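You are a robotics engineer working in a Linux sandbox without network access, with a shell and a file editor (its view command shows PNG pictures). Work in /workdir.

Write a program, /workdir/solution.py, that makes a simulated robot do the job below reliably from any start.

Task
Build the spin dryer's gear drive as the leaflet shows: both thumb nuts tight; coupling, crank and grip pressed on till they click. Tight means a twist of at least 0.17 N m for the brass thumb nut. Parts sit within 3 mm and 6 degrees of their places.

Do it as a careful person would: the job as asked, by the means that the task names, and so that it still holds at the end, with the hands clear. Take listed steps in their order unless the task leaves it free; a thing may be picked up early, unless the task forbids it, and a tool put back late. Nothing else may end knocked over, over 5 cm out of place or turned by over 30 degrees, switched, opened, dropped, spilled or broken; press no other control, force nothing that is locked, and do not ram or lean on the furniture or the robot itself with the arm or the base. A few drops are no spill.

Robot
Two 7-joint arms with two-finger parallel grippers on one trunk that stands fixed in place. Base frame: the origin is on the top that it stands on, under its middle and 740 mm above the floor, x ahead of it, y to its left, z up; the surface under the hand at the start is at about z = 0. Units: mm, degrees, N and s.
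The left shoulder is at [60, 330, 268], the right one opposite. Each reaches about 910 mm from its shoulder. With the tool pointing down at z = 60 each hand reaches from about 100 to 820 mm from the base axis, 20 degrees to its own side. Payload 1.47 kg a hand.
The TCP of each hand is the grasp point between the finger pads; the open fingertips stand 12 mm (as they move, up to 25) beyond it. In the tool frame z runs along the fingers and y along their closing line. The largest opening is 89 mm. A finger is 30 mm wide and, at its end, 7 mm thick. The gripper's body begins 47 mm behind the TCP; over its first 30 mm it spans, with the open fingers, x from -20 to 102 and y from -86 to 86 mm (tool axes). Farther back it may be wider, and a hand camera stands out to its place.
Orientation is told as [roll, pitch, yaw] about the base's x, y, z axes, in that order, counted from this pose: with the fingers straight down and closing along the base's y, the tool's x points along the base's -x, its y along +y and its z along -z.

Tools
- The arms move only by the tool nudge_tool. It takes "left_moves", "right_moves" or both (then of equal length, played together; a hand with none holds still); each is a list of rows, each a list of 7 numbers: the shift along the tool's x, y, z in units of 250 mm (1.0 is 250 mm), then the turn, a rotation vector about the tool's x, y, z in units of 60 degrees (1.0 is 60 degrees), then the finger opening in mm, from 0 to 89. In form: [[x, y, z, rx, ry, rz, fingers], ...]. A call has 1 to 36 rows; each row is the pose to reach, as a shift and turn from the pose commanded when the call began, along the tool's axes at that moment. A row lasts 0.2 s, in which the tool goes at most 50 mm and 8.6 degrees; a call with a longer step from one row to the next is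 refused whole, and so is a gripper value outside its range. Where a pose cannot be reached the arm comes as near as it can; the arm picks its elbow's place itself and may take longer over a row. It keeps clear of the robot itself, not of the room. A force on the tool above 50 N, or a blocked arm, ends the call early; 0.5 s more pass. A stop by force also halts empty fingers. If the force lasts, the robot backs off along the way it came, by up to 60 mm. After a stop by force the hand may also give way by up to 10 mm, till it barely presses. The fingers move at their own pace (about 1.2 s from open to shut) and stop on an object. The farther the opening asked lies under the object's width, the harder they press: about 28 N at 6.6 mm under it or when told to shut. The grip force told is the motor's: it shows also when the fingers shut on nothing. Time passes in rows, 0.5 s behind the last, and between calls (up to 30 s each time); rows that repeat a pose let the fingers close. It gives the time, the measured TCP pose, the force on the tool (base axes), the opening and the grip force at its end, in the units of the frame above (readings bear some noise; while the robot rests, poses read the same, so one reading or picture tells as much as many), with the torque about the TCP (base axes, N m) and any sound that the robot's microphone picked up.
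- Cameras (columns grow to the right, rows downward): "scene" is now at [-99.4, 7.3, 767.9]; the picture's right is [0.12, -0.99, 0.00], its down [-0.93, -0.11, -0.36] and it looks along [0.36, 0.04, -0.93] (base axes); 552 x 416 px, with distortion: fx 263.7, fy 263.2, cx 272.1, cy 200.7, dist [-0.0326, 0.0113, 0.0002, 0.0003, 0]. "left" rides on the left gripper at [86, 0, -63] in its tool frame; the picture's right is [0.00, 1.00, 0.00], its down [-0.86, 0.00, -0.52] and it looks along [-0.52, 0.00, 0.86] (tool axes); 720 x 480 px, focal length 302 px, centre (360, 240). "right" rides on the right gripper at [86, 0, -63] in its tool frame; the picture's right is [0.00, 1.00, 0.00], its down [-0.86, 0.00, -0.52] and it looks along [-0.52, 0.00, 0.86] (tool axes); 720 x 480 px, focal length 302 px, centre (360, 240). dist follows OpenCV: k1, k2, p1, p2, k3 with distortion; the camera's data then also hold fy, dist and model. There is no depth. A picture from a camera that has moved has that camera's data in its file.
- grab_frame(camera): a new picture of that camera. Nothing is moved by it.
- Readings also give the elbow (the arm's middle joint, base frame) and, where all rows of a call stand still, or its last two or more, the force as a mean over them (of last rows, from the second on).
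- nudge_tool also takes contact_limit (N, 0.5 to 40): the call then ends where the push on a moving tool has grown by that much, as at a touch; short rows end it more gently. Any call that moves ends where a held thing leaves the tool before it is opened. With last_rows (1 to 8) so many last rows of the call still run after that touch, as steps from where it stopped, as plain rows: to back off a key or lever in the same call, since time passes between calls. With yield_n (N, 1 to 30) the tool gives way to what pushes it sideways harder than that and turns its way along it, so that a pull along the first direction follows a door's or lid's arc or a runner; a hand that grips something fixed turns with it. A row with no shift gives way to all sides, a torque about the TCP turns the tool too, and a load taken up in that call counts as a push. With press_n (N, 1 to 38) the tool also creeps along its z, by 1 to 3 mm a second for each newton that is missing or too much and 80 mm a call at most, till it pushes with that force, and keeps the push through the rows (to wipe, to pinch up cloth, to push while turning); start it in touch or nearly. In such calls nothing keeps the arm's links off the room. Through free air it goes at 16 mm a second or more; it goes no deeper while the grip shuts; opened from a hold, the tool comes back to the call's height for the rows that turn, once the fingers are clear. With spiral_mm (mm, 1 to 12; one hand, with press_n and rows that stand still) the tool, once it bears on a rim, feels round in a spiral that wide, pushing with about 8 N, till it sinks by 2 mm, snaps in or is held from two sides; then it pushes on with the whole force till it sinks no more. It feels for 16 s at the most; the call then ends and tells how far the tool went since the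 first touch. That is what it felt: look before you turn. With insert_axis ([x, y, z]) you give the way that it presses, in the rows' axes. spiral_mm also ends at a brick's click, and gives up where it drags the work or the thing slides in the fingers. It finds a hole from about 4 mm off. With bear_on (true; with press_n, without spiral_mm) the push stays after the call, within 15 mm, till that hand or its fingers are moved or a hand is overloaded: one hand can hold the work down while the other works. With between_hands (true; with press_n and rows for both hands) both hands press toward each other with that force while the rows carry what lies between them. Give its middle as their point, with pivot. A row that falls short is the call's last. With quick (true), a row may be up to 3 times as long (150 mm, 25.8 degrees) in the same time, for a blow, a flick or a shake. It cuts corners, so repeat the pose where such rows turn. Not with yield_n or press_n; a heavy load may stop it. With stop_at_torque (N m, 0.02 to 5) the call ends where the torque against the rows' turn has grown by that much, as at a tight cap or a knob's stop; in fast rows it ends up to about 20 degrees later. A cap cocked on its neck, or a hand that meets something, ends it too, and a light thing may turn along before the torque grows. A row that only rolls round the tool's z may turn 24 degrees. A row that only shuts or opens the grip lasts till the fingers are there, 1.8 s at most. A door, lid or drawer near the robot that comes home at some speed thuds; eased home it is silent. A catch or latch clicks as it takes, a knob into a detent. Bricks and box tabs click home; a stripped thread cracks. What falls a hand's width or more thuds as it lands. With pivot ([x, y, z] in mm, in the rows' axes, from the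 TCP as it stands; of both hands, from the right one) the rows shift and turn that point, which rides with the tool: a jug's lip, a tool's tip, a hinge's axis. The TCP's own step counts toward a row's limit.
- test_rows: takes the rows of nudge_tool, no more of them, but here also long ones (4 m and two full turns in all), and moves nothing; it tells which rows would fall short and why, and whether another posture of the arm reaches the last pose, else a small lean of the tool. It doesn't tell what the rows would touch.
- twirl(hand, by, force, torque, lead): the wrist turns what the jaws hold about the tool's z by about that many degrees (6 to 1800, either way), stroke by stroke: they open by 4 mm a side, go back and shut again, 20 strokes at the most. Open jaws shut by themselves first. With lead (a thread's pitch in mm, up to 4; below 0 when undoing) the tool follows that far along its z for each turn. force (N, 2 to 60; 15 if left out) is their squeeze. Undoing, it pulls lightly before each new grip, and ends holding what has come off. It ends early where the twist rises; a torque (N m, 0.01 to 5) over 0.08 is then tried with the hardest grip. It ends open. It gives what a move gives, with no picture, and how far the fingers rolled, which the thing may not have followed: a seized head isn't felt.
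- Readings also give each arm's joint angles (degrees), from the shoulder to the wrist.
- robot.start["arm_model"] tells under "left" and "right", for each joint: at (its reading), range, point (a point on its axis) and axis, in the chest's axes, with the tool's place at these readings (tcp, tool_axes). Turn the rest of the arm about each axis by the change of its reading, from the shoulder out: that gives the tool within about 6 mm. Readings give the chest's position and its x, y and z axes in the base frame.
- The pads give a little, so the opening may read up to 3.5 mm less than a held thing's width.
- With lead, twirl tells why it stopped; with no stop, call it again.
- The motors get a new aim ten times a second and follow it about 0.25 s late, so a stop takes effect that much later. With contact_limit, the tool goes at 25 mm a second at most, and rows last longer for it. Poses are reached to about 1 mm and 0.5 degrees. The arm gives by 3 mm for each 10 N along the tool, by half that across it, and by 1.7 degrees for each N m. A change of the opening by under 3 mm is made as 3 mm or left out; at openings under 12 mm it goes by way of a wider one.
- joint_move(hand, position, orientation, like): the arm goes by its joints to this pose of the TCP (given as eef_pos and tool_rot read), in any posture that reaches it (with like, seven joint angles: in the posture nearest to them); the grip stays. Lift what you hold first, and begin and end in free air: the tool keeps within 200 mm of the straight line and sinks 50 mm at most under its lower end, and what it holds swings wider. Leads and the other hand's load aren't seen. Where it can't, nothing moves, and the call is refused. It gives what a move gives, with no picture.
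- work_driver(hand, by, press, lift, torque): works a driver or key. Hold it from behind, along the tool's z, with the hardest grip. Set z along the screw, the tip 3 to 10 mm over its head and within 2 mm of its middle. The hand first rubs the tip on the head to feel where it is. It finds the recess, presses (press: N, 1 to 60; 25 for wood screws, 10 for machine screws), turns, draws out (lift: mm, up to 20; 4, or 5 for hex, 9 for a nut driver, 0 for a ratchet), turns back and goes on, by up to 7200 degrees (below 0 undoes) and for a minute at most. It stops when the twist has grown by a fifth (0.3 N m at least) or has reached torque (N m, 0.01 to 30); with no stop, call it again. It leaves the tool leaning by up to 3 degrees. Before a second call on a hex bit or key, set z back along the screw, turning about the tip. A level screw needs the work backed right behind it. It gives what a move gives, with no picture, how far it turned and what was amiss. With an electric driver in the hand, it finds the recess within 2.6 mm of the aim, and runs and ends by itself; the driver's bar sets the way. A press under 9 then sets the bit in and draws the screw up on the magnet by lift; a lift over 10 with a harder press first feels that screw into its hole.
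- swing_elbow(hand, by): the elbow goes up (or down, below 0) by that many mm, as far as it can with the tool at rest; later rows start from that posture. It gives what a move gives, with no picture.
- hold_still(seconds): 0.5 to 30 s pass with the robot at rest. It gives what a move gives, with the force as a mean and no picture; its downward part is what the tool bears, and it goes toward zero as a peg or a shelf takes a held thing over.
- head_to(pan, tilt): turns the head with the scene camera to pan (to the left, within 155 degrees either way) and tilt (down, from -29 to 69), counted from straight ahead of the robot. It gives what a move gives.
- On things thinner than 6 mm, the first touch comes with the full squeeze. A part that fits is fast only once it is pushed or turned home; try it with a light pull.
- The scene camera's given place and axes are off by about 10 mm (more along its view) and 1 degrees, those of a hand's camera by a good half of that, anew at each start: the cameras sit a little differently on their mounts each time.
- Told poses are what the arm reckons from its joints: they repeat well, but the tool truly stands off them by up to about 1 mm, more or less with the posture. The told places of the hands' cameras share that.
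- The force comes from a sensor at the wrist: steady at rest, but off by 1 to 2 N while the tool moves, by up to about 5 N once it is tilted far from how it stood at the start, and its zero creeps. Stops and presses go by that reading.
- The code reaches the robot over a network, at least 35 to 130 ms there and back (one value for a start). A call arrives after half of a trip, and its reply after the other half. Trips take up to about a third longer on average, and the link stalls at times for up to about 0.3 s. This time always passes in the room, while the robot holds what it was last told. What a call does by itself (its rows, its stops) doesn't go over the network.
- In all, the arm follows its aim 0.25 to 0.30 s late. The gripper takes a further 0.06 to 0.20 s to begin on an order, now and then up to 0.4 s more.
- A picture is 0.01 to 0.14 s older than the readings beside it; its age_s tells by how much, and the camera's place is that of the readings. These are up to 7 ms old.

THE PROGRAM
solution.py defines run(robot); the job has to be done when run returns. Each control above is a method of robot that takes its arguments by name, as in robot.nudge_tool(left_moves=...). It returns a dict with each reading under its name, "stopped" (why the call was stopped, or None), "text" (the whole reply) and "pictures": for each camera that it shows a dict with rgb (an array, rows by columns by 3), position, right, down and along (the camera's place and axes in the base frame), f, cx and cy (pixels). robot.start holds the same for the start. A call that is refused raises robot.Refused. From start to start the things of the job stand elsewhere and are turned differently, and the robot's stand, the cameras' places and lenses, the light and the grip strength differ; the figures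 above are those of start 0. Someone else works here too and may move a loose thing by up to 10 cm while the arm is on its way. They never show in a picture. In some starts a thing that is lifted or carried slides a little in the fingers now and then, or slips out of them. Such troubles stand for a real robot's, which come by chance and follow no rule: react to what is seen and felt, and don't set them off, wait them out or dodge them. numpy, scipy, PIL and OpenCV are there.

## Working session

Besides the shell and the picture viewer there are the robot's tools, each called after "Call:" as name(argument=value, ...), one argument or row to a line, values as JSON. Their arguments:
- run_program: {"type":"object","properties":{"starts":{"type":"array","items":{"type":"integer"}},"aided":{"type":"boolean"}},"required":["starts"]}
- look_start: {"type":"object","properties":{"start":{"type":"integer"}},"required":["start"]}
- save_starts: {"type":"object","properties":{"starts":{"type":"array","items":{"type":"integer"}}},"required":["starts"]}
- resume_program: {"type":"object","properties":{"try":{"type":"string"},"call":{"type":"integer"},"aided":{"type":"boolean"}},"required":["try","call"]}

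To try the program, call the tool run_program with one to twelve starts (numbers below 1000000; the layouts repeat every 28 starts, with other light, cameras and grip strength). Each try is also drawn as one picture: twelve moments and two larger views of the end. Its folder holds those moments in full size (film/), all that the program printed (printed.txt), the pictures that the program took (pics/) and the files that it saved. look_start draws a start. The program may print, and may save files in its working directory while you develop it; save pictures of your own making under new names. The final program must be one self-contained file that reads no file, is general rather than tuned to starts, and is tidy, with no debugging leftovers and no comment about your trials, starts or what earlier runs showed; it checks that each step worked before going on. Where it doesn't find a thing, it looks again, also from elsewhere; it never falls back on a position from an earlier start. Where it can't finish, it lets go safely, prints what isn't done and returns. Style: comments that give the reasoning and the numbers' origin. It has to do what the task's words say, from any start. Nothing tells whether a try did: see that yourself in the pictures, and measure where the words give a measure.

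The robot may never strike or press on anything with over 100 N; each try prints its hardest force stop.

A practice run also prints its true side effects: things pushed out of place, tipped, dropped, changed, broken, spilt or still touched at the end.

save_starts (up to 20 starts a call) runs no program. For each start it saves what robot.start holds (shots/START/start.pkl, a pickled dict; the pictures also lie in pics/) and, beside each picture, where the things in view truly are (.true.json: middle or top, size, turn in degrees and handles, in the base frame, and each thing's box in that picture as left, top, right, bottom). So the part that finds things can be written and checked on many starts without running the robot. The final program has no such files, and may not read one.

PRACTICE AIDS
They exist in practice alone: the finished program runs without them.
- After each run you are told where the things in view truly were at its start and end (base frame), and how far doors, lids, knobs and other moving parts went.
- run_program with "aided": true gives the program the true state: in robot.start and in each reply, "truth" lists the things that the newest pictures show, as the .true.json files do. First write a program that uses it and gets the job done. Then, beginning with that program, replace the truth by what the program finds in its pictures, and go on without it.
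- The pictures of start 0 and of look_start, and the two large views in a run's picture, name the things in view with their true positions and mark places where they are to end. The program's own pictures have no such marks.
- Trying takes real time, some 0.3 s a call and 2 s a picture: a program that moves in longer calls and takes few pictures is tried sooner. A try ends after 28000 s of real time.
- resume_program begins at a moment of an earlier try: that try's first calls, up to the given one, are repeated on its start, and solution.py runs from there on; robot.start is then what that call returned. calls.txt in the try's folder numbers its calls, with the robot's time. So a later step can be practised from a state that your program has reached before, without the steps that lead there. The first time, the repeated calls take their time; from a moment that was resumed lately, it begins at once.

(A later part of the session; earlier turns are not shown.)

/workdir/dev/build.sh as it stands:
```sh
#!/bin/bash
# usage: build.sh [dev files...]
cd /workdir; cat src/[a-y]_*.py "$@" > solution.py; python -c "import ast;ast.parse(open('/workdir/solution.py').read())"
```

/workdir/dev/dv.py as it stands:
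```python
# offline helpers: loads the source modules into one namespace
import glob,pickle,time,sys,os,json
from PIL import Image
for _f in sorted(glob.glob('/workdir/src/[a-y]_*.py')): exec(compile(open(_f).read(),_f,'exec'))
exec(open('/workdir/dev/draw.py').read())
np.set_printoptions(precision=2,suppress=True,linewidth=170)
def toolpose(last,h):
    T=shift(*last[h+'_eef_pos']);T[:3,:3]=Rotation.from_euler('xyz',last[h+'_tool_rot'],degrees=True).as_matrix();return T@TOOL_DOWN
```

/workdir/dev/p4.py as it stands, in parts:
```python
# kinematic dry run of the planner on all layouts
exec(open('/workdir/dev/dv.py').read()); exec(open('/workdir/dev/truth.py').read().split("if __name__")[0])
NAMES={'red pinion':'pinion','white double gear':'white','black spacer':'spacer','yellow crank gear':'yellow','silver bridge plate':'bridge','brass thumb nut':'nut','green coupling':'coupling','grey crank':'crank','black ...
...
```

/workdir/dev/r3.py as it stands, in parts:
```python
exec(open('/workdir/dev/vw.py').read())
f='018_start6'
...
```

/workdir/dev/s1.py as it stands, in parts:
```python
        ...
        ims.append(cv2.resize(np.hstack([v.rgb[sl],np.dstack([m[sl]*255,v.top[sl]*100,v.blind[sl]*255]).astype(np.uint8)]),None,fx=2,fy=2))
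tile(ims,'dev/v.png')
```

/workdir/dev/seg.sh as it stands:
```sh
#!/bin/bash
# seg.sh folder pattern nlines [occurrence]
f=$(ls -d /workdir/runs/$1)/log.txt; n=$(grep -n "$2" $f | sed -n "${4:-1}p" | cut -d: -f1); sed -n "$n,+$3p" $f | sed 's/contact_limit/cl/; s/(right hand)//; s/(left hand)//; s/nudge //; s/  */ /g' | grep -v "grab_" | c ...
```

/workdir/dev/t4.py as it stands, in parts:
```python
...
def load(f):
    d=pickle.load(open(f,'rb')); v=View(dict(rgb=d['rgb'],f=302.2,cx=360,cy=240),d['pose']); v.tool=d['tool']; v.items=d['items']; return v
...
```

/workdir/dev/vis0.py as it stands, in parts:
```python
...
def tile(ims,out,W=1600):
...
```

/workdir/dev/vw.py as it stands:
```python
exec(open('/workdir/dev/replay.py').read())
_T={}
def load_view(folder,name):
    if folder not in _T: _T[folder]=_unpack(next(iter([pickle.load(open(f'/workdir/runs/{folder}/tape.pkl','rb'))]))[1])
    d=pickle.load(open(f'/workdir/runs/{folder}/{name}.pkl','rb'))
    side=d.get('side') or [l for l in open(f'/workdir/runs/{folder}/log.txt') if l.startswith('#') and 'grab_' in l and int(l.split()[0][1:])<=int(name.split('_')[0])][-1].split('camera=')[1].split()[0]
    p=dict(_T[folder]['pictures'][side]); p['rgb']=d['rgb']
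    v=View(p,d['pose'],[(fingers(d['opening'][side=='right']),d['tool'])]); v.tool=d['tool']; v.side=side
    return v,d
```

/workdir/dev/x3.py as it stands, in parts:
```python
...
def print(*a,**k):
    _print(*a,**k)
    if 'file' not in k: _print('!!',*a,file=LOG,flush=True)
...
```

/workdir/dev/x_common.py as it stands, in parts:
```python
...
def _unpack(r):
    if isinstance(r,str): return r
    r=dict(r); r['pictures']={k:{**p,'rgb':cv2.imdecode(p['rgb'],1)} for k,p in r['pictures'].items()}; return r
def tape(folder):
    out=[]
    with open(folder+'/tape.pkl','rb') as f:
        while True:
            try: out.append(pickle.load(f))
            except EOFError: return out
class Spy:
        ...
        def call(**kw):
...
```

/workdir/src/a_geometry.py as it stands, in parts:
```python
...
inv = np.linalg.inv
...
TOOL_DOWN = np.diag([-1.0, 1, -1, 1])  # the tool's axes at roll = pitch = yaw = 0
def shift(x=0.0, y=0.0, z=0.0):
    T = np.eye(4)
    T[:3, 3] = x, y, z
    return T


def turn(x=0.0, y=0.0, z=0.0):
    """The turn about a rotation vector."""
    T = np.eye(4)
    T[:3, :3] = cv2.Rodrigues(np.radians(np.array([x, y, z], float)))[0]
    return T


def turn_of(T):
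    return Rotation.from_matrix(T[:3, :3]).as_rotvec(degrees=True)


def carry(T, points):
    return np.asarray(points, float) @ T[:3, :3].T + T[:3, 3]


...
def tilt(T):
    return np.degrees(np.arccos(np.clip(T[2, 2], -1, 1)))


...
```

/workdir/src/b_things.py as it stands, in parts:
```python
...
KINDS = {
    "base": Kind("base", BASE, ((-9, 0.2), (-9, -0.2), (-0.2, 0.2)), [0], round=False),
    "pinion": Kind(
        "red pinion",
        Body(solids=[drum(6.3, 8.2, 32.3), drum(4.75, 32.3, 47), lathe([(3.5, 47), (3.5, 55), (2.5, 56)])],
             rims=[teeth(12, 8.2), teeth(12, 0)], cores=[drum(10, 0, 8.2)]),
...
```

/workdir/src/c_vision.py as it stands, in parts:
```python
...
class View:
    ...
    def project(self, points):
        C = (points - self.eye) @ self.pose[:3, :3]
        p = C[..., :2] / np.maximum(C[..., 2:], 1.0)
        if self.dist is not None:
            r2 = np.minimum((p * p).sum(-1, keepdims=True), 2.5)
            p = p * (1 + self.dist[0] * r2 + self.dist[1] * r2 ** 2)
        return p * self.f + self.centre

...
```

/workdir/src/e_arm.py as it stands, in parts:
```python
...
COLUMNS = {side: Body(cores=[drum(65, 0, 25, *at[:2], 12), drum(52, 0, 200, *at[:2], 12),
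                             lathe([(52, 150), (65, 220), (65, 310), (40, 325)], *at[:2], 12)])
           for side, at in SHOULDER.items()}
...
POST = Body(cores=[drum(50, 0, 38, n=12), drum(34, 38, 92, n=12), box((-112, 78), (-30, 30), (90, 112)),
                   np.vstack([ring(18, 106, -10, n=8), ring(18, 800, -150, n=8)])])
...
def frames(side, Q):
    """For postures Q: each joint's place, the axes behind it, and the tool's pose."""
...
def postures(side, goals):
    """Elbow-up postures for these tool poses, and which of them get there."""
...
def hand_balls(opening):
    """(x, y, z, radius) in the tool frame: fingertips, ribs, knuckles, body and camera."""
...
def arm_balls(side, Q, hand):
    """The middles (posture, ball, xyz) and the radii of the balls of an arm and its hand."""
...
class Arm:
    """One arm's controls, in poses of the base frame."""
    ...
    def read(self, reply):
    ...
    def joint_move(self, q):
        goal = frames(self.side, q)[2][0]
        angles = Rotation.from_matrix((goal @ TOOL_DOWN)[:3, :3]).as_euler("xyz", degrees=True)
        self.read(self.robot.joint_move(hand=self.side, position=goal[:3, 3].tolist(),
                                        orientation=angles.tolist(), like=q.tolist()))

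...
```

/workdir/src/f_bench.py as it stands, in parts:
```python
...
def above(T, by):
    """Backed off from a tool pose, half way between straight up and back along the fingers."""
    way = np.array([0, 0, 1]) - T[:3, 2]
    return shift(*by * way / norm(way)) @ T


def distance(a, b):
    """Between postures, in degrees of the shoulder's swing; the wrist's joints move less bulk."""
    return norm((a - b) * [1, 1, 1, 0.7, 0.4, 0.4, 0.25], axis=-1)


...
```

```bash
cd /workdir; sed -n '28,33p' /tmp/mem.log; for s in 11 4; do echo == $s; W=260 dev/seg.sh 025_start$s "MOUNT grip" 27; done
```

```text
21:42:45
Mem:            3984        1113        2592          13         505        2870
218864 8.4 python3.13 195136 12.6 python3.13 187920 8.7 python3.13 
21:43:45
Mem:            3984        1134        2600          13         478        2850
218864 7.7 python3.13 195268 12.3 python3.13 187920 8.0 python3.13 
== 11
MOUNT grip spin 195 rate 20.7
#352 joint hand=right | t758 287.2 -178.9 206.7 / -0.5 0 -25 F -0.1 -0.5 -0.3 Tz 0.0 w 21.6 28.2 q 35 -39 -1 154 -1 66 -120 
#353 r11[0 0.3 43 0 0.1 0 0] cl=6 | t761 287 -178.9 163.6 / -0.5 0 -25 F -0.1 -0.3 -0.1 Tz 0.0 w 21.6 27.5 
 load [ 0.7 0.1 40.1] [ 0. -0. 0.] m0.70 TRUTH d[ 1.2 -1. 0.5] y21.0 t180 z[123.0, 161.0]
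 base [ 292.3 -268.4 -0. ] y-85.4 t0.0 m0.19 pinion:2(0.44) white:9(0.01) yellow:-22(0.36)
 crank [-0.6 -0. 0. ] y179.1 t4.0 m0.46
#355 r4[3.8 6.9 4.4 3.5 -1.9 1.5 0] cl=6 | t763 286.3 -170.8 159.2 / -3.7 -1.8 -26.2 F 0 -0.3 -0.4 Tz -0.01 w 21.6 27.9 
#356 r7[-0.3 -0.1 9.1 0.3 -0.1 0.2 0] cl=6 | t765 287.1 -172.2 149.9 / -4.1 -1.6 -26.7 F -0.1 -0.3 -0.5 Tz 0.0 w 21.6 27.8 
 insert to z 122.2
#357 r18[-0.2 0.3 30.7 0 0 0 0] cl=4 | t766 287.2 -171.7 149.6 / -4.1 -1.6 -26.7 F 0 0.5 1 Tz 0.0 w 21.6 27.3 STOP row 3 : touch 
#358 r3[0 0 0 0 0 0 0] press_n=8 spiral_mm=2 | t784 286.3 -171.3 149.2 / -3.7 -2.1 -27.6 F 0.1 1.4 6.9 Tz -0.01 w 21.6 27.6 the right tool went since the first touch: [-1.8, 0.2, -0.4]
#359 r25[0 0 0 0 0 0 0] press_n=5 | t789 285.8 -171.5 149.4 / -3.9 -2.1 -26.7 F -0.4 1.5 5 Tz 0.0 w 21.6 28.1 
#360 r18[0 0.2 30.2 0 0 0 0] cl=4 | t790 285.1 -171.6 149.8 / -4.2 -2.1 -26.7 F 0 0.1 1.4 Tz 0.0 w 21.6 27.4 STOP row 3 : touch 
#361 r3[0 0 0 0 0 0 0] press_n=8 spiral_mm=3 | t808 285.6 -173.2 148.4 / -4 -1.9 -26.6 F -0.5 -1.6 7 Tz -0.01 w 21.6 28.0 the right tool went since the first touch: [0.3, -1.8, -0.9]
#362 r25[0 0 0 0 0 0 0] press_n=5 | t813 284.4 -173.4 148.5 / -3.8 -2 -26.7 F -0.1 0.6 4.6 Tz 0.01 w 21.6 27.9 
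!! the black crank grip won't go on
#363 r6[-1 -1.9 -58.2 0 0 0 0] | t815 284.8 -171.2 204.7 / -3.9 -1.9 -26.7 F -0.1 -0.6 -0.7 Tz 0.0 w 21.6 27.7 
MOUNT grip spin 195 rate 22.1
#364 joint hand=right | t816 287.4 -170.5 202.6 / -3.9 -1.9 -26.3 F 0.5 -0.4 -0.4 Tz -0.01 w 21.6 28.1 q 38 -36 0 152 -4 66 -114 
#365 r11[2 2 43.4 0.1 0 0.1 0] cl=6 | t819 285.5 -171.6 158.9 / -3.9 -1.9 -26.8 F -0.2 -0.2 -0.6 Tz -0.01 w 21.6 28.4 
 load [ 0.7 -0. 39.5] [-0. 0. -0.] m0.67 TRUTH d[ 1.6 -0.9 0.4] y15.0 t176 z[119.0, 158.0]
 base [ 292.2 -268.2 0. ] y-85.4 t0.0 m0.14 pinion:-4(0.33) white:9(0.00) yellow:-22(0.25)
 crank [-0.7 0. 0. ] y179.9 t3.3 m0.44
#367 r7[-0.1 -0.2 8.5 -0.6 0.3 -1.3 0] cl=6 | t822 285.8 -172.9 150.5 / -3.3 -1.6 -25.2 F -0.2 -0.3 -0.4 Tz 0.0 w 21.6 28.0 
 insert to z 122.5
#368 r18[0 0.3 31 0 0 0 0] cl=4 | t823 285.8 -172.1 148.9 / -3.3 -1.6 -25.2 F 0 0.2 1.1 Tz 0.0 w 21.6 27.9 STOP row 4 : touch 
== 4
MOUNT grip spin 330 rate 20.4
#373 joint hand=left | t824 330.7 349.6 207 / 0.3 0.1 83.7 F 0.9 0.2 -0.3 Tz 0.0 w 21.7 28.0 q -4 -40 0 154 0 66 -101 
#374 l11[0 -0.4 43.1 0.1 -0.1 -0.2 0] cl=6 | t827 331.1 349.5 163.7 / 0.3 0.1 84.2 F 1.1 -0.1 -0.1 Tz 0.0 w 21.7 28.0 
 load [-0.2 -0. 41.3] [-0. -1. -0.] m0.96 TRUTH d[-0.2 0.5 -0.5] y128.0 t0 z[123.0, 161.0]
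 base [320.5 259.7 0. ] y-95.7 t0.0 m0.65 pinion:12(0.16) white:-1(0.13) yellow:-25(0.17)
 crank [-1.9 -0. 0. ] y-179.8 t2.2 m0.57
#376 l4[-6.3 1.8 1.3 0.1 3.1 0 0] cl=6 | t829 329.8 356.5 162.4 / 0.1 2.9 84.2 F 0.8 -0.1 -0.1 Tz 0.0 w 21.7 27.7 
#377 l7[0.4 -0.2 9 -0.1 0.3 0 0] cl=6 | t831 330.5 355.5 153.8 / 0.1 2.9 84.2 F 0.9 -0.3 -0.3 Tz -0.01 w 21.7 27.7 
 insert to z 125.5
#378 l18[-0.4 -0.1 31.3 0 0 0 0] cl=4 | t833 330.3 355.3 149.2 / 0 3 84.2 F 1.3 0.7 1.6 Tz -0.02 w 21.7 28.1 STOP row 5 : touch 
#379 l3[0 0 0 0 0 0 0] press_n=8 spiral_mm=2 | t836 332.9 355 126 / 0.1 3.2 84.3 F 1 0.7 1 Tz -0.01 w 21.7 28.2 STOP row 3 : it sank and bears again, or is held from two sides the left tool went since the first touch: [1.1, -1.3, -22.1]
 gap 0.5 side [ 2.4 -0.5]
#380 l2[-0.1 0 2.5 0 0 0 0] | t838 333.6 355.4 125.4 / 0 3.2 84.3 F 1.2 1.3 4 Tz -0.01 w 21.7 27.9 
#381 l2[-0.3 0 2.5 0 0 0 0] | t838 334.6 355.7 125 / -0.1 3.2 84.3 F 0.5 1 8.8 Tz -0.02 w 21.7 28.2 
#382 l2[-0.2 0.1 2.5 0 0 0 0] | t840 335.6 356 124.6 / -0.2 3.2 84.3 F 0.1 1.1 13 Tz -0.02 w 21.7 27.5 
#383 l2[-0.2 0.2 2.1 0 0 0 0] | t841 336 356.1 124.3 / -0.4 3.2 84.3 F 0.2 -0.9 14.6 Tz -0.02 w 21.7 28.0 
#384 l17[0.2 0.1 1.6 0 0 0 0] | t845 336.9 355.8 123 / -0.6 3 84.4 F 0.9 0.8 16.3 Tz -0.01 w 21.7 28.5 
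#385 l17[-0.1 0 1.1 0 0 0 0] | t849 337.1 355.8 122.2 / -0.6 3.2 84.1 F 1.5 0.8 16.3 Tz -0.02 w 21.7 28.3 
#386 l2[-0.8 -4.6 -8.5 0 0 0 0] | t850 337.5 355.8 123 / 0.1 3.4 84.1 F 0.8 -0.2 3 Tz -0.01 w 21.7 27.9 
#387 l1[0 0 0 0 0 0 29.7] | t851 337.5 355.9 121.9 / 0.1 3.4 84.1 F 0.8 -0.1 -0.1 Tz -0.01 w 29.4 0.2 
#388 l8[2.5 0.1 -85.1 0 0 0 29.7] | t853 337.4 358.1 206.9 / 0 3.4 84.1 F 0.9 -0.2 -0.2 Tz 0.0 w 29.4 0.1 
 base [320.8 260.1 0.1] y-95.7 t0.0 m0.58 pinion:12(0.11) white:-1(0.09) yellow:-25(0.12)
 crank [-1.3 -0. 0. ] y175.3 t4.4 m0.58
 INSPECT grip [ 1.1 -1.5 1.5] y-25.0 t0.5 m0.81 TRUTH d[ 0.1 1.2 -1.9] y120.0 t3 z[84.0, 124.0]
PRESS grip
#390 l1[0 0 0 0 0 0 0] | t855 337.4 358.1 206.7 / 0.1 3.4 84.1 F 1.2 -0.1 -0.2 Tz -0.01 w 0.0 20.2 
```

```bash
cd /workdir && for s in 11 12 5; do echo == $s; grep -E "grip" runs/025_start$s/log.txt | grep -v "^#" | cut -c1-170 | head -14; ls runs/025_start$s | grep grip | grep png | head -8| tr '\n' ' '; done
```

```text
== 11
  found base[ 294. -269.] pinion[ 380. -376.] white[ 177. -172.] spacer[ 272. -126.] yellow[333. -28.] bridge[ 315. -520.] nut[ 192. -392.] nut[ 382. -217.] coupling[ 204
  found base[ 293. -268.] nut[ 230. -342.] nut[ 382. -217.] coupling[ 204. -547.] crank[  36. -511.]t90 grip[ 408. -314.]t90
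TAKE grip right [ 0.  19.3 38.3] lean 69 rate 9.0 cpu 55
  seen grip [ 410.6 -313.3   10.9] y152.9 t90.0 d [2.3 0.6] m0.61 TRUTH d[ 1.5  1.8 -0.1] y-118.0 t90 z[0.0, 22.0]
  seen grip [ 410.5 -313.3   10.9] y152.0 t90.0 d [-0.1  0.1] m0.47 TRUTH d[ 1.6  1.8 -0.1] y-118.0 t90 z[0.0, 22.0]
SETDOWN grip right
TAKE grip right [ 0.   0.  40.5] lean 0 rate 14.7 cpu 59
  seen grip [269.9 -58.2   0. ] y35.9 t0.0 d [-0.1  1.8] m0.96 TRUTH d[-0.1  1.8 -0.1] y127.0 t180 z[0.0, 38.0]
  seen grip [269.9 -57.5   0. ] y36.2 t0.0 d [0.  0.7] m0.73 TRUTH d[-0.1  2.5 -0.1] y127.0 t180 z[0.0, 38.0]
MOUNT grip spin 195 rate 20.7
!! the black crank grip won't go on
MOUNT grip spin 195 rate 22.1
!! the black crank grip won't go on
MOUNT grip spin 195 rate 21.7
326_grip_seen.png 328_grip_seen.png 332_grip_shut.png 337_grip_load.png 345_grip_seen.png 347_grip_seen.png 351_grip_shut.png 354_grip_load.png == 12
  found base[ 302. -271.] pinion[ 226. -165.] white[ 336. -107.] spacer[ 407. -215.] yellow[214. -28.] bridge[ 356. -493.] nut[ 187. -343.] nut[ 421. -265.] coupling[ 388
  found base[ 300. -269.] spacer[ 428. -124.] yellow[214. -28.] bridge[ 356. -493.] nut[ 187. -343.] nut[ 421. -265.] coupling[ 388. -352.] crank[ 242. -555.]t90 grip[ 14
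TAKE grip left [ 0.  19.3 38.3] lean 69 rate 25.5 cpu 63
  seen grip [ 143.5 -177.3   11. ] y32.7 t90.0 d [-1.2  1.4] m0.85 TRUTH d[ 0.9 -2.4 -0. ] y122.0 t90 z[0.0, 22.0]
  seen grip [ 143.3 -176.7   11. ] y32.6 t90.0 d [-0.2  0.6] m0.81 TRUTH d[ 0.7 -1.8 -0. ] y122.0 t90 z[0.0, 22.0]
SETDOWN grip left
TAKE grip right [ 0.   0.  40.5] lean 0 rate 14.7 cpu 67
  seen grip [271.1 -61.2   0. ] y-72.0 t0.0 d [ 1.1 -1.2] m0.80 TRUTH d[ 0.1 -1.2 -0.1] y18.0 t180 z[0.0, 38.0]
  seen grip [271.6 -61.5   0. ] y-70.4 t0.0 d [ 0.4 -0.3] m0.55 TRUTH d[ 0.6 -1.5 -0.1] y18.0 t180 z[0.0, 38.0]
MOUNT grip spin 15 rate 23.5
!! the black crank grip won't go on
MOUNT grip spin 120 rate 24.7
!! the black crank grip won't go on
SETDOWN grip left
342_grip_seen.png 344_grip_seen.png 348_grip_shut.png 352_grip_load.png 363_grip_seen.png 365_grip_seen.png 369_grip_shut.png 372_grip_load.png == 5
  found base[ 319. -300.] pinion[ 436. -415.] white[298. -89.] spacer[ 145. -250.] yellow[149. -22.] bridge[ 357. -547.] nut[ 437. -123.] nut[ 255. -551.] coupling[ 254. 
TAKE grip right [ 0.  19.5 18.7] lean 118 rate 15.3 cpu 62
  seen grip [ 372.7 -363.9   10.9] y83.2 t90.0 d [-32.2   4.4] m0.54 TRUTH d[ 2.4  0.1 -0.1] y173.0 t90 z[0.0, 22.0]
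!! the black crank grip is turned otherwise than it seemed
TAKE grip right [ 0.  21.8 27.2] lean 83 rate 20.7 cpu 62
  seen grip [ 408.3 -367.7   10.9] y-96.0 t90.0 d [35.6 -3.8] m0.64 TRUTH d[ 0.6  0.1 -0.1] y173.0 t90 z[0.0, 22.0]
!! the black crank grip is turned otherwise than it seemed
TAKE grip right [ 0.  20.4 19.4] lean 104 rate 21.8 cpu 63
  seen grip [ 408.  -367.6   10.9] y-96.0 t90.0 d [-0.3  0.1] m0.56 TRUTH d[ 0.3  0.2 -0.1] y173.0 t90 z[0.0, 22.0]
  seen grip [ 372.8 -363.9   10.9] y83.6 t90.0 d [-35.2   3.7] m0.49 TRUTH d[ 2.4  0.2 -0.1] y173.0 t90 z[0.0, 22.0]
!! the black crank grip is turned otherwise than it seemed
TAKE grip right [ 0.  21.8 27.2] lean 83 rate 21.0 cpu 64
  seen grip [ 407.9 -367.7   10.9] y-95.9 t90.0 d [35.1 -3.8] m0.63 TRUTH d[ 0.2  0.1 -0.1] y173.0 t90 z[0.0, 22.0]
!! the black crank grip is turned otherwise than it seemed
348_grip_seen.png 352_grip_seen.png 356_grip_seen.png 358_grip_seen.png 362_grip_seen.png 366_grip_seen.png 368_grip_seen.png 
```

```bash
cd /workdir && cat > dev/g1.py <<'EOF'
exec(open('/workdir/dev/vw.py').read())
ims=[]
for f,ns in (('025_start11',['326','328','345','347']),('025_start12',['342','344','363','365']),('025_start5',['348','352','356','358']),('025_start4',None)):
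    for p in sorted(glob.glob(f'runs/{f}/*_grip_seen.pkl')):
        n=p.split('/')[-1][:-4]
        if ns and n[:3] not in ns: continue
        v,d=load_view(f,n); T=d['items'][0]; P=v.project(carry(T,KINDS['grip'].body.points)); c=(P.min(0)+P.max(0))/2; r=np.ptp(P,axis=0).max()/2+6
        im=cv2.getRectSubPix(v.rgb,(int(2*r),int(2*r)),tuple(c)); im=cv2.resize(im,(250,250),interpolation=cv2.INTER_CUBIC)
        im=(255*np.clip(im/130.,0,1)**0.6).astype(np.uint8); cv2.putText(im,f[-2:]+' '+n[:3],(3,14),0,.5,(255,0,0),1); ims.append(im)
tile(ims,'dev/v.png',1000)
EOF
python dev/g1.py
```

```text
(no output)
```

View /workdir/dev/v.png

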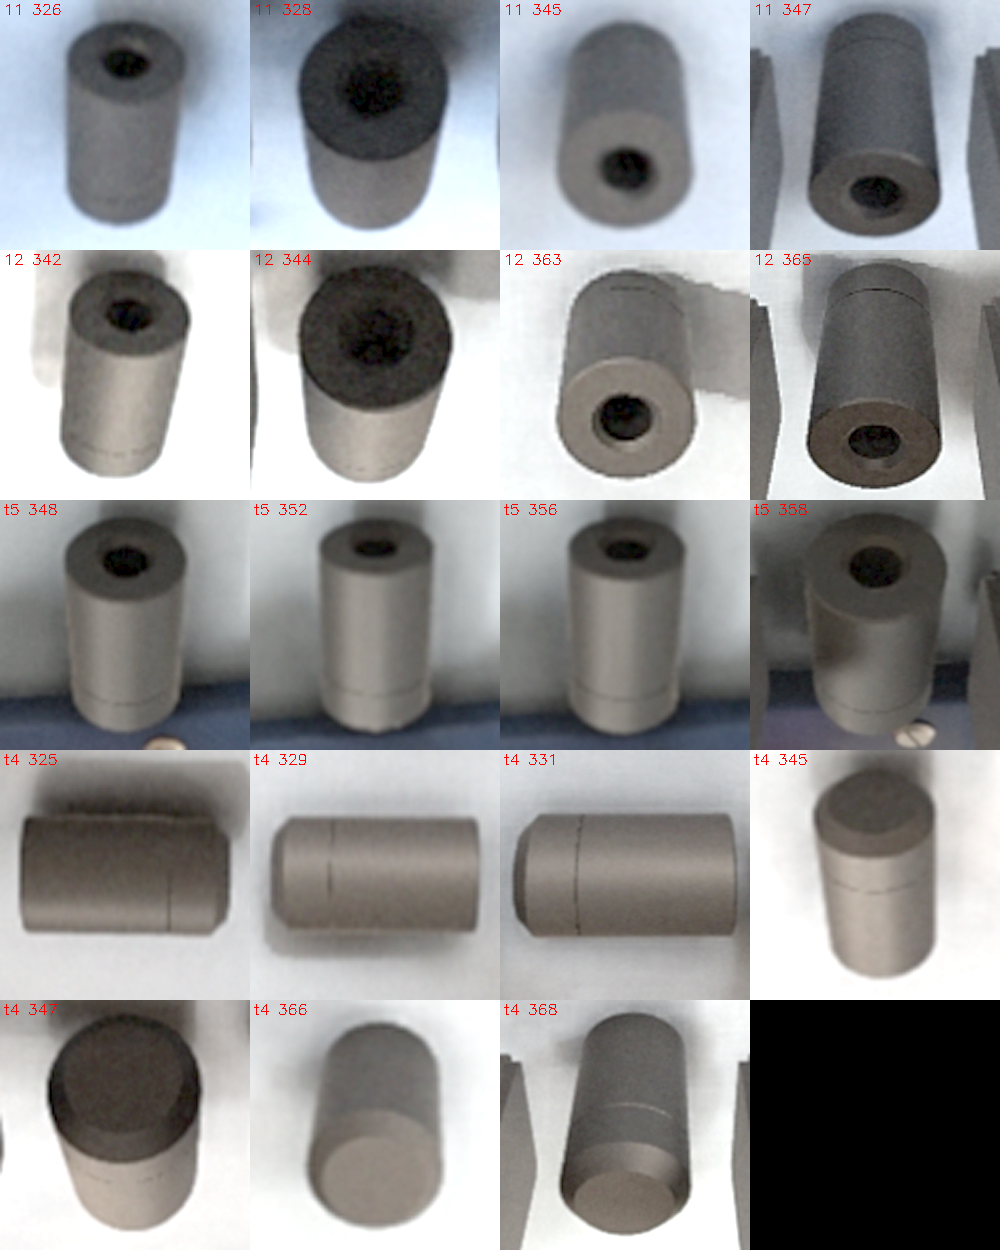

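```bash
cd /workdir && echo == 10; W=200 dev/seg.sh 025_start10 "TAKE coupling" 24; echo == 11;  grep -B7 "did not get there" runs/025_start11/log.txt | grep -v grab_ | cut -c1-200
```

```text
== 10
TAKE coupling left [ 5.7 5.7 30.7] lean 45 rate 18.2 cpu 67
#344 l1[0 0 0 0 0 0 37.7] | t778 217.2 -99.4 165.8 / 0.2 -0.2 -123.9 F 0.3 -0.6 -0.3 Tz 0.0 w 37.2 0.1 
#345 joint hand=left | t783 192.2 -341.1 104.4 / -0.3 44.9 45.3 F 0 -0.6 -0.4 Tz -0.05 w 37.2 0.1 q 69 40 0 90 61 47 -108 
 seen coupling [ 164.4 -370.9 0. ] y48.3 t0.0 d [-1.4 -2.5] m0.51 TRUTH d[ 0.4 -0.9 0. ] y168.0 t0 z[0.0, 16.0]
#347 l19[-28.9 -0.7 75.2 0 0.1 -0.3 37.7] cl=8 | t787 176.8 -357.3 52.8 / 0 45.1 45.7 F 0.2 -0.4 -0.7 Tz -0.04 w 37.2 0.0 left hand out of reach, approached as far as the arm can: row 13 (row 13: the 
!! the left hand did not get there: None
#348 l6[19.8 0 -47.7 0 0 0 37.7] | t789 190.9 -343.3 100.4 / 0 45.1 45.7 F 0.1 -0.7 -0.2 Tz -0.07 w 37.2 0.1 
TAKE coupling left [ 7.8 -2.1 30.7] lean 45 rate 16.9 cpu 68
#349 l1[0 0 0 0 0 0 37.7] | t790 190.8 -343.4 100.4 / 0 45.1 45.7 F 0.2 -0.7 -0.4 Tz -0.07 w 37.2 0.1 
#350 joint hand=left | t792 197.4 -349.8 105.1 / -0.2 45 33.1 F 0 -0.9 -0.3 Tz -0.08 w 37.2 0.1 q 65 48 2 76 52 59 -109 
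 seen coupling [ 163.8 -370.7 0. ] y48.2 t0.0 d [-0.6 0.1] m0.48 TRUTH d[-0.2 -0.7 0. ] y168.0 t0 z[0.0, 16.0]
#352 l19[-30.4 1.1 74.9 -0.1 0 -0.1 37.7] cl=8 | t795 177.1 -361.7 50.5 / -0.2 45 33.1 F 0.3 -0.7 -0.5 Tz -0.08 w 37.2 0.1 left hand out of reach, approached as far as the arm can: row 14 (row 14: the
!! the left hand did not get there: None
#353 l6[20.9 -0.1 -50.4 0 0 0 37.7] | t797 194.4 -350.2 101 / -0.2 45 33.1 F 0.3 -0.6 -0.7 Tz -0.07 w 37.2 0.0 
TAKE coupling left [ 7.8 -2.1 30.7] lean 45 rate 16.3 cpu 70
#354 l1[0 0 0 0 0 0 37.7] | t799 194.4 -350.3 101 / -0.2 45 33.1 F 0.3 -0.8 -0.3 Tz -0.09 w 37.2 0.1 
#355 joint hand=left | t800 196.3 -349.9 104.5 / -0.2 45 33.1 F 0 -0.7 -0.6 Tz -0.05 w 37.2 0.0 q 68 48 -2 76 55 61 -110 
 seen coupling [ 163.9 -370.8 0. ] y48.8 t0.0 d [ 0.1 -0.1] m0.45 TRUTH d[-0.1 -0.8 0. ] y168.0 t0 z[0.0, 16.0]
#357 l18[-30.7 0.5 73.7 -0.1 0 -0.1 37.7] cl=8 | t803 176.5 -361.3 49.9 / -0.2 45 33.1 F 0.3 -0.4 -0.4 Tz -0.06 w 37.2 0.1 left hand out of reach, approached as far as the arm can: row 13 (row 13: the
!! the left hand did not get there: None
#358 l6[20.9 -0.1 -50.4 0 0 0 37.7] | t805 194.3 -349.8 100.1 / -0.2 45 33.1 F 0 -0.7 -0.2 Tz -0.07 w 37.2 0.1 
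TAKE coupling left [ 7.8 -2.1 30.7] lean 45 rate 16.7 cpu 71
== 11
#121 nudge l1[0 0 0 0 0 0 40.8] | t238 192.9 -79.1 149.5 / 0.1 0.1 17.9 F 0.1 0 -0.4 Tz 0.0 w 40.8 0.1   
#122 joint hand=right | t241 452.8 -155.1 279.7 / -0.1 0.1 -65.8 F -0.1 -0.3 -0.5 Tz 0.0 w 40.3 0.1 q 24 -9 0 118 0 71 -90  
#123 joint hand=left | t244 200.5 -242.5 146.7 / 13.3 3.4 129.8 F 0.4 -0.1 -0.6 Tz -0.01 w 40.8 0.1 q 70 22 4 105 13 46 14  
#124 joint hand=left | t246 200.2 -376.7 109.6 / 0.1 -24.8 -120 F 0 0.1 -0.5 Tz 0.01 w 40.8 0.0 q 75 45 0 77 26 42 118  
  seen nut [ 190.3 -390.8   -0. ] y-0.0 t0.0 d [-1.4  0.8] m0.76 TRUTH d[ 0.3  2.2 -0.5] y21.0 t0 z[0.0, 13.0]
#126 nudge l18[17.1 -1.6 78 0 -0.2 -0.1 40.8] contact_limit=8 | t250 192.7 -387.2 50.2 / 0 -25.3 -119.6 F -0.2 0 -0.3 Tz 0.02 w 40.8 0.0   left hand out of reach, approached as far as the arm can: row
!! the left hand did not get there: None
```

```bash
cd /workdir && echo == 8; W=240 dev/seg.sh 025_start8 "TAKE bridge" 32; echo == 9; W=240 dev/seg.sh 025_start9 "TAKE bridge" 50 | tail -36
```

```text
== 8
TAKE bridge right [ 0. 0. 26.6] lean 0 rate 17.2 cpu 34
#117 r1[0 0 0 0 0 0 48] | t222 326.6 -243.6 158 / 0.4 0.7 -52.8 F 0.3 0.1 0.1 Tz 0.0 w 47.6 0.0 
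#118 joint hand=right | t223 424.7 -513.9 121 / -0.1 0 -79.2 F 0.2 0.2 0.4 Tz 0.0 w 47.6 0.0 q -25 -2 -1 139 0 44 -127 
 seen bridge [ 425. -511.7 14. ] y-79.1 t0.0 d [0.2 0.9] m0.89 TRUTH d[ 0. 0.3 -0.5] y-79.0 t0 z[14.0, 21.0]
#120 r19[2.1 0.9 80.4 -0.1 0 -0.1 48] cl=8 | t228 425.6 -510.7 40.3 / -0.1 0 -79.2 F 0.2 0 0.1 Tz 0.01 w 47.6 0.0 
 seen bridge [ 425. -511.4 14. ] y-79.1 t0.0 d [-0. 0.3] m0.84 TRUTH d[ 0. 0.6 -0.5] y-79.0 t0 z[14.0, 21.0]
#122 r3[-0.6 -0.7 -0.3 -0.1 0 -0.1 48] cl=8 | t230 425.7 -510.7 40.4 / -0.1 0 -79.2 F 0.4 0 0.2 Tz 0.0 w 47.6 0.1 
#123 r1[0 0 0 0 0 0 0] | t232 425 -511.6 40.3 / -0.1 0 -79.2 F 0.2 0.1 0.1 Tz 0.0 w 32.0 28.2 
#125 r8[0 -0.1 -80.7 0 0 0 0] | t234 424.1 -511.3 121.1 / -0.1 0 -79.2 F 0.4 0.1 -1.1 Tz 0.0 w 32.0 27.5 
 held [ 0.3 -0. 26.7] m0.83 TRUTH d[ 0.6 -0.9 -80.5] y-79.0 t0 z[95.0, 102.0]
MOUNT bridge spin 0 rate 18.2
#126 joint hand=right | t236 331.4 -270.6 151.3 / -0.3 -0.2 -78.8 F 0.3 0 -1 Tz -0.01 w 32.0 28.1 q 13 -33 0 160 -1 54 -88 
#127 r13[-0.5 45.4 27.6 -0.2 0 -0.1 0] cl=6 | t239 376.3 -263.1 123.4 / 0.2 -0.2 -78.8 F -0.2 -0.2 -0.8 Tz 0.0 w 32.0 28.0 
 load [ 0.3 -0. 26.6] [0. 0. 0.] m0.77 TRUTH d[-0.6 -0.3 -0.5] y-79.0 t0 z[97.0, 104.0]
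 base [ 332. -271.3 -0.2] y-78.8 t0.0 m0.54 pinion:-0(1.13) white:14(0.44) yellow:-4(0.51)
#129 r11[0.4 -44.9 -0.3 0.3 0 0.1 0] cl=6 | t243 332.5 -271.2 124 / -0.4 -0.2 -78.8 F 0.2 0.1 -1.1 Tz -0.01 w 32.0 28.1 
#130 r7[-0.2 -0.3 9.5 -0.3 0 0.1 0] cl=6 | t245 332.4 -271.5 113.8 / -0.1 0.2 -78.8 F 0.1 0 -1.1 Tz -0.01 w 32.0 27.4 
 insert to z 71.0
#131 r25[-0.2 0.1 45.8 0 0 0 0] cl=4 | t250 334.3 -271.5 77.6 / 0.1 -0.1 -78.8 F 0.2 0 -0.1 Tz -0.01 w 0.0 22.0 STOP row 22 : the held thing left the tool 
!! the silver bridge plate slipped out of the fingers
#132 r1[0 0 0 0 0 0 8] | t252 334.2 -271.2 77.6 / 0.2 -0.1 -78.8 F 0.5 0.2 0 Tz -0.01 w 8.0 0.1 
#133 r7[-0.1 0.1 -73.7 0 0 0 8] | t254 333.8 -270.9 151.6 / 0.3 -0.1 -78.8 F 0.3 -0.1 -0.1 Tz 0.0 w 8.0 0.1 
SEARCH
#135 joint hand=right | t257 339.7 -329.9 329.8 / 0.1 0.2 -179.9 F 0.2 0.3 -0.1 Tz -0.01 w 8.0 0.0 q 0 -39 0 134 0 85 0 
#137 joint hand=right | t261 323.4 -234 329.8 / 0 0.2 80 F 0.3 -0.2 0 Tz -0.01 w 8.0 0.1 q 18 -39 2 134 1 85 119 
#139 joint hand=right | t263 451.9 -260.9 354.5 / 0.3 -0.4 130.1 F 0.2 0.3 0 Tz -0.01 w 8.0 0.0 q 10 -15 0 112 0 84 60 
== 9
 seen bridge [ 345.2 -507.8 14. ] y-82.7 t0.0 d [1.6 1. ] m0.88 TRUTH d[ 0.2 0.2 -0.5] y-83.0 t0 z[14.0, 21.0]
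#135 r18[0.4 1.7 79.8 -0.1 -0.2 -0.1 48] cl=8 | t266 345.5 -508 41 / 0.2 -0.1 -82.8 F 0 -0.1 -0.3 Tz -0.02 w 47.6 0.1 
 seen bridge [ 345.2 -507.7 14. ] y-82.7 t0.0 d [-0.1 0.1] m0.81 TRUTH d[ 0.2 0.3 -0.5] y-83.0 t0 z[14.0, 21.0]
#137 r3[0.4 -0.3 0.4 0.2 0.1 -0.1 48] cl=8 | t268 345.4 -507.9 40 / 0.2 -0.1 -82.8 F 0.1 0 -0.2 Tz -0.01 w 47.6 0.1 
#138 r1[0 0 0 0 0 0 0] | t269 345 -507.7 39.9 / -0.1 0.1 -82.4 F 0 -0.1 -0.3 Tz -0.01 w 32.0 28.0 
#140 r8[0.1 -0.1 -80.5 0 0 0 0] | t272 344.7 -507.5 120.6 / -0.1 0.1 -82.4 F 0.1 -0.1 -1.6 Tz -0.01 w 32.0 28.0 
 held [-0.1 0. 25.7] m0.78 TRUTH d[ -0.2 0.4 -80.5] y-82.0 t0 z[95.0, 102.0]
MOUNT bridge spin 0 rate 14.2
#141 joint hand=right | t274 313.2 -285.6 150.6 / 0.2 -0.8 -83.7 F -0.1 0.1 -0.3 Tz -0.01 w 0.0 19.3 q 10 -39 0 164 -1 55 -86 STOP stopped : the held thing left the tool 
!! the right arm did not get there: stopped : the held thing left the tool; the commanded pose is now the measured one
!! the silver bridge plate slipped out of the fingers
SEARCH
 found base[ 303. -272.] bridge[ 368. -307.] nut[ 216. -323.] nut[ 249. -552.] coupling[ 370. -656.] crank[ 182. -438.]t90 grip[ 406. -363.]t90
!! no hand can get at the silver bridge plate
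SEARCH
#144 joint hand=right | t280 339.9 -330 330.3 / -0.2 0.1 60 F -0.1 -0.2 -0.6 Tz -0.02 w 0.0 23.2 q -2 -39 2 134 1 85 119 
 found base[ 303. -272.] bridge[ 368. -296.] nut[ 216. -323.] nut[ 249. -552.] coupling[ 370. -656.] crank[ 182. -438.]t90 grip[ 406. -363.]t90
!! no hand can get at the silver bridge plate
!! Traceback (most recent call last):
 File "solution.py", line 1899, in run
 try: b.build()
 ~~~~~~~^^
 File "solution.py", line 1752, in build
 self.advance(part)
 ~~~~~~~~~~~~^^^^^^
 File "solution.py", line 1727, in advance
 return self.search([self.study(one) for one in self.arms.values()
 ~~~~~~~~~~~^^^^^^^^^^^^^^^^^^^^^^^^^^^^^^^^^^^^^^^^^^^^^^^
 if part.last_place is not None and norm(one.pose[:3, 3] - part.last_place) < 300])
 ^^^^^^^^^^^^^^^^^^^^^^^^^^^^^^^^^^^^^^^^^^^^^^^^^^^^^^^^^^^^^^^^^^^^^^^^^^^^^^^^^^
 File "solution.py", line 1891, in search
 if s.searches>4: raise RuntimeError('too many searches')
 ^^^^^^^^^^^^^^^^^^^^^^^^^^^^^^^^^^^^^^^
RuntimeError: too many searches

!! done: 4 cpu 41 trust [0.94 0.95]
```

```bash
cd /workdir && grep "^#347" runs/025_start10/log.txt | cut -c130-700; grep "^#126" runs/025_start11/log.txt | cut -c130-700; cat > dev/pics.py <<'EOF'
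# pics.py folder call... : the pictures of these calls, and the truth of some things
exec(open('/workdir/dev/replay.py').read())
tp=tape('/workdir/runs/'+sys.argv[1]); ims=[]
for n in sys.argv[3:]:
    r=_unpack(tp[int(n)][1]); (c,p),=r['pictures'].items(); ims.append(p['rgb'])
    print(n,[(t['centre'],t['yaw'],t['tilt'],t['foot_top_z']) for t in r.get('truth',[]) if sys.argv[2] in t['name']])
tile(ims,'dev/v.png',1450)
EOF
python dev/pics.py 025_start9 bridge 134 143 145; W=200 dev/seg.sh 025_start7 "MOUNT spacer" 22
```

```text
 37.2 0.0   left hand out of reach, approached as far as the arm can: row 13 (row 13: the arm would meet the robot's body; short by 5.0 mm and 0.0 degrees)
0.8 0.0   left hand out of reach, approached as far as the arm can: row 13 (row 13: the arm would meet the robot's body; short by 4.0 mm and 0.0 degrees)
134 [([345.0, -508.0, 18.0], -83.0, 0, [14.0, 21.0]), ([345.0, -511.0, 7.0], -83.0, 0, [0.0, 14.0])]
143 []
145 []
MOUNT spacer spin 0 rate 8.4
#103 joint hand=right | t219 262.2 -182 148.5 / 0.2 0.1 -52.1 F 0.7 0.1 -0.1 Tz 0.01 w 0.0 21.3 q 37 -41 -1 165 -1 56 -91 STOP stopped : the held thing left the tool heard: thud
!! the right arm did not get there: stopped : the held thing left the tool; the commanded pose is now the measured one
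!! the black spacer slipped out of the fingers
SEARCH
#105 joint hand=right | t222 274.6 -150.2 329.9 / 0.2 0.2 -139.9 F 0.5 0.4 0.1 Tz 0.01 w 0.0 21.8 q 40 -39 0 134 0 85 0 
#107 joint hand=right | t226 274.8 -150 329.6 / 0.1 -0.1 -20.1 F 0.5 0.4 -0.1 Tz 0.01 w 0.0 21.1 q 41 -39 -1 134 0 85 -120 
 found base[ 314. -302.] spacer[ 342. -419.]t90 yellow[ 334. -124.] bridge[ 355. -522.] nut[ 224. -488.] nut[ 439. -297.] coupling[ 385. -653.] crank[ 187. -430.]t90 grip[ 120. -490.]t90
!! no hand can get at the black spacer
!! Traceback (most recent call last):
 File "solution.py", line 1899, in run
 try: b.build()
 ~~~~~~~^^
 File "solution.py", line 1752, in build
 self.advance(part)
 ~~~~~~~~~~~~^^^^^^
 File "solution.py", line 1727, in advance
 return self.search([self.study(one) for one in self.arms.values()
 ~~~~~~~~~~~^^^^^^^^^^^^^^^^^^^^^^^^^^^^^^^^^^^^^^^^^^^^^^^
 if part.last_place is not None and norm(one.pose[:3, 3] - part.last_place) < 300])
```

```bash
cd /workdir && python dev/pics.py 025_start9 bridge 142 145
```

```text
142 []
145 []
```

View /workdir/dev/v.png

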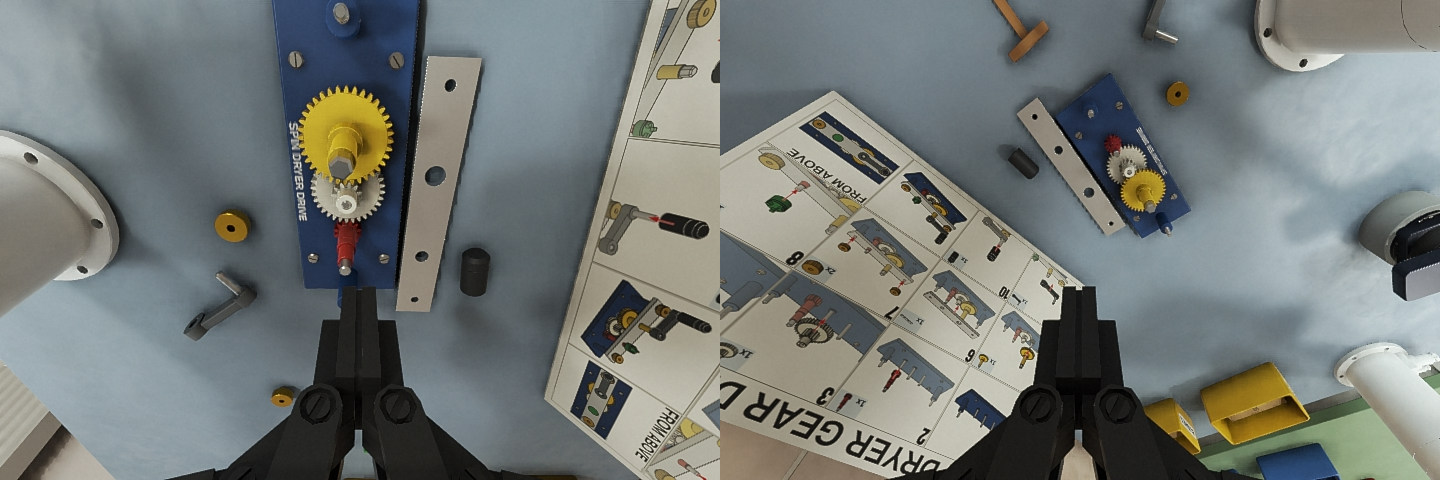

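```bash
cd /workdir && cat > dev/x4.py <<'EOF'

import pickle
def run(robot):
    arm=Arm(robot,'left'); out=[]; rng=np.random.default_rng(0)
    R=Arm(robot,'right'); R.joint_move(np.array([-10,0,0,90,0,90,-90.])); R.joint_move(np.array([-50,-15,0,115,0,80,-90.]))
    arm.read(robot.hold_still(seconds=0.5))
    arm.joint_move(np.array([-10,-20,0,120,0,80,60.])); arm.joint_move(np.array([50,0,0,100,0,80,0.]))
    for k in range(500):
        x,y=rng.uniform(40,260),rng.uniform(-480,130); yaw=rng.uniform(-180,180); lean=rng.choice([0,0,25,-25,45,-45])
        T=shift(x,y,28)@turn(z=yaw)@turn(y=lean)@TOOL_DOWN
        ps=[above(T,160),above(T,80),above(T,40),T]
        Q,ok=postures('left',ps)
        if not ok.all(): continue
        m,r=arm_balls('left',Q,hand_balls(40))
        if min((b.distance(m.reshape(-1,3)).reshape(4,-1)-r).min() for b in (POST,COLUMNS['right']))<0: continue
        mid=frames('left',(Q[0]+arm.joints)/2)[2][0]
        rows=[np.r_[D[:3,3]/250,turn_of(D)/60,40].tolist() for D in [inv(arm.pose)@P for P in [mid]+ps]]
        try: t=robot.test_rows(left_moves=rows)['text']
        except robot.Refused as e: t='REFUSED '+str(e)
        out.append((T,Q,t))
    pickle.dump(out,open('body.pkl','wb')); print(len(out))
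EOF
dev/build.sh dev/x4.py
```

```text
(no output)
```

Call:
run_program(
  starts=[10],
  aided=true,
)

```text
start 10: the program ran to its end; ended at 28 s after 198 calls; force stops 0; side effects: none; picture: runs/026_start10/film.png
truly, at the start (base frame, mm): red pinion middle [210.0, 269.0, 28.0], turned -87.0 degrees; white double gear middle [345.0, 128.0, 16.0], turned -82.0 degrees; black spacer middle [218.0, -164.0, 7.0], turned -145.0 degrees; yellow crank gear middle [202.0, 201.0, 31.0], turned 18.0 degrees; silver bridge plate middle [252.0, -290.0, 18.0], turned -96.0 degrees; brass thumb nut middle [391.0, -108.0, 7.0], turned 70.0 degrees; brass thumb nut middle [138.0, 116.0, 7.0], turned 87.0 degrees; green coupling middle [164.0, -370.0, 8.0], turned 168.0 degrees; grey crank middle [59.0, -114.0, 11.0], turned -26.0 degrees; black crank grip middle [152.0, 60.0, 11.0], turned -115.0 degrees; gear drive leaflet middle [545.0, -105.0, 133.0], turned -104.0 degrees; bridge rest middle [252.0, -292.0, 7.0], turned -96.0 degrees
truly, at the end (base frame, mm): red pinion middle [210.0, 269.0, 28.0], turned -87.0 degrees; white double gear middle [345.0, 128.0, 16.0], turned -82.0 degrees; black spacer middle [218.0, -164.0, 7.0], turned -145.0 degrees; yellow crank gear middle [202.0, 201.0, 31.0], turned 18.0 degrees; silver bridge plate middle [252.0, -290.0, 18.0], turned -96.0 degrees; brass thumb nut middle [391.0, -108.0, 7.0], turned 70.0 degrees; brass thumb nut middle [138.0, 116.0, 7.0], turned 87.0 degrees; green coupling middle [164.0, -370.0, 8.0], turned 168.0 degrees; grey crank middle [59.0, -114.0, 11.0], turned -26.0 degrees; black crank grip middle [152.0, 60.0, 11.0], turned -115.0 degrees; gear drive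 leaflet middle [545.0, -105.0, 133.0], turned -104.0 degrees; yellow spares bin middle [210.0, -586.0, 35.0], turned -103.0 degrees; yellow spares bin middle [431.0, -597.0, 35.0], turned -97.0 degrees; bridge rest middle [252.0, -292.0, 7.0], turned -96.0 degrees
193
```

```bash
cd /workdir && cat > dev/k1.py <<'EOF'
exec(open('/workdir/dev/dv.py').read())
out=pickle.load(open('runs/026_start10/body.pkl','rb'))
import collections
print(collections.Counter(re.sub(r'[\d.]+','#',t)[:200] for _,_,t in out).most_common(6))
for T,Q,t in out:
    m,r=arm_balls('left',Q,hand_balls(40))
    g=[(b.distance(m.reshape(-1,3)).reshape(4,-1)-r) for b in (POST,COLUMNS['right'])]
    if "body" in t: print(T[:2,3].round(),'lean%.0f'%(180-tilt(T)),[(round(float(x.min())),int(x.min(0).argmin())) for x in g],re.findall(r'row (\d): the arm would meet[^;]*; short by ([\d.]+)',t))
EOF
python dev/k1.py
```

```text
[('every row is in reach', 137), ('left hand would fall short: row #, #, #, # (row #: the arm would meet the other arm; short by # mm and # degrees; another posture of the arm reaches the last pose)', 24), ('left hand would fall short: row #, #, #, # (row #: the arm would meet the other arm; short by # mm and # degrees; no clear posture reaches the last pose from here; it does with the tool turned by [-#,', 12), ('left hand would fall short: row #, #, #, # (row #: the arm would meet the other arm; short by # mm and # degrees; no clear posture reaches the last pose from here)', 7), ('left hand would fall short: row #, # (row #: the arm would meet the other arm; short by # mm and # degrees; another posture of the arm reaches the last pose)', 4), ("left hand would fall short: row #, #, #, # (row #: the arm would meet the robot's body; short by # mm and # degrees; another posture of the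 arm reaches the last pose)", 2)]
[ 139. -232.] lean45 [(32, 47), (27, 37)] [('2', '8.0')]
[ 170. -354.] lean45 [(86, 41), (13, 21)] [('4', '24.0')]
[ 134. -134.] lean0 [(16, 47), (58, 16)] [('5', '30.0')]
[ 157. -226.] lean25 [(76, 47), (26, 41)] [('2', '13.0')]
```

```bash
cd /workdir && cat > dev/k1.py <<'EOF'
exec(open('/workdir/dev/dv.py').read())
out=pickle.load(open('runs/026_start10/body.pkl','rb'))
def gaps(Q):
    m,r=arm_balls('left',Q,hand_balls(89))
    return [(b.distance(m.reshape(-1,3)).reshape(len(m),-1)-r) for b in (POST,COLUMNS['right'])]
ok=[]
for T,Q,t in out:
    g=gaps(Q)
    if "body" in t: print(T[:2,3].round(),'lean%.0f'%(180-tilt(T)),[(x.min(1).round(),int(x.min(0).argmin())) for x in g],re.findall(r'row (\d): the arm would meet[^;]*; short by ([\d.]+)',t))
    if t.startswith('every'): ok.append([(round(float(x.min())),int(x.min(0).argmin())) for x in g])
print(sorted(o[0] for o in ok)[:12]); print(sorted(o[1] for o in ok)[:12])
for p,e in (((176.8,-357.3,52.8),(0,45.1,45.7)),((177.1,-361.7,50.5),(-0.2,45,33.1)),((192.7,-387.2,50.2),(0,-25.3,-119.6))):
    T=toolpose({'l_eef_pos':p,'l_tool_rot':e},'l'); print([(round(float(x.min())),int(x.min(0).argmin())) for x in gaps(postures('left',T)[0])])
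EOF
python dev/k1.py
```

```text
[ 139. -232.] lean45 [(array([32., 48., 40., 33.]), 47), (array([62., 46., 30.,  9.]), 30)] [('2', '8.0')]
[ 170. -354.] lean45 [(array([176.,  89., 107.,  89.]), 44), (array([60., 41., 27.,  1.]), 21)] [('4', '24.0')]
[ 134. -134.] lean0 [(array([83., 43., 16., 16.]), 47), (array([72., 58., 78., 72.]), 16)] [('5', '30.0')]
[ 157. -226.] lean25 [(array([78., 76., 81., 80.]), 47), (array([28., 27., 25., 19.]), 41)] [('2', '13.0')]
[(-14, 43), (-6, 43), (0, 43), (0, 45), (0, 47), (1, 16), (2, 47), (3, 17), (3, 29), (3, 48), (5, 47), (5, 47)]
[(29, 33), (32, 30), (33, 33), (33, 43), (34, 43), (39, 30), (40, 29), (43, 43), (49, 16), (49, 16), (49, 16), (50, 15)]
[(76, 44), (15, 19)]
[(89, 44), (18, 20)]
[(82, 46), (16, 45)]
```

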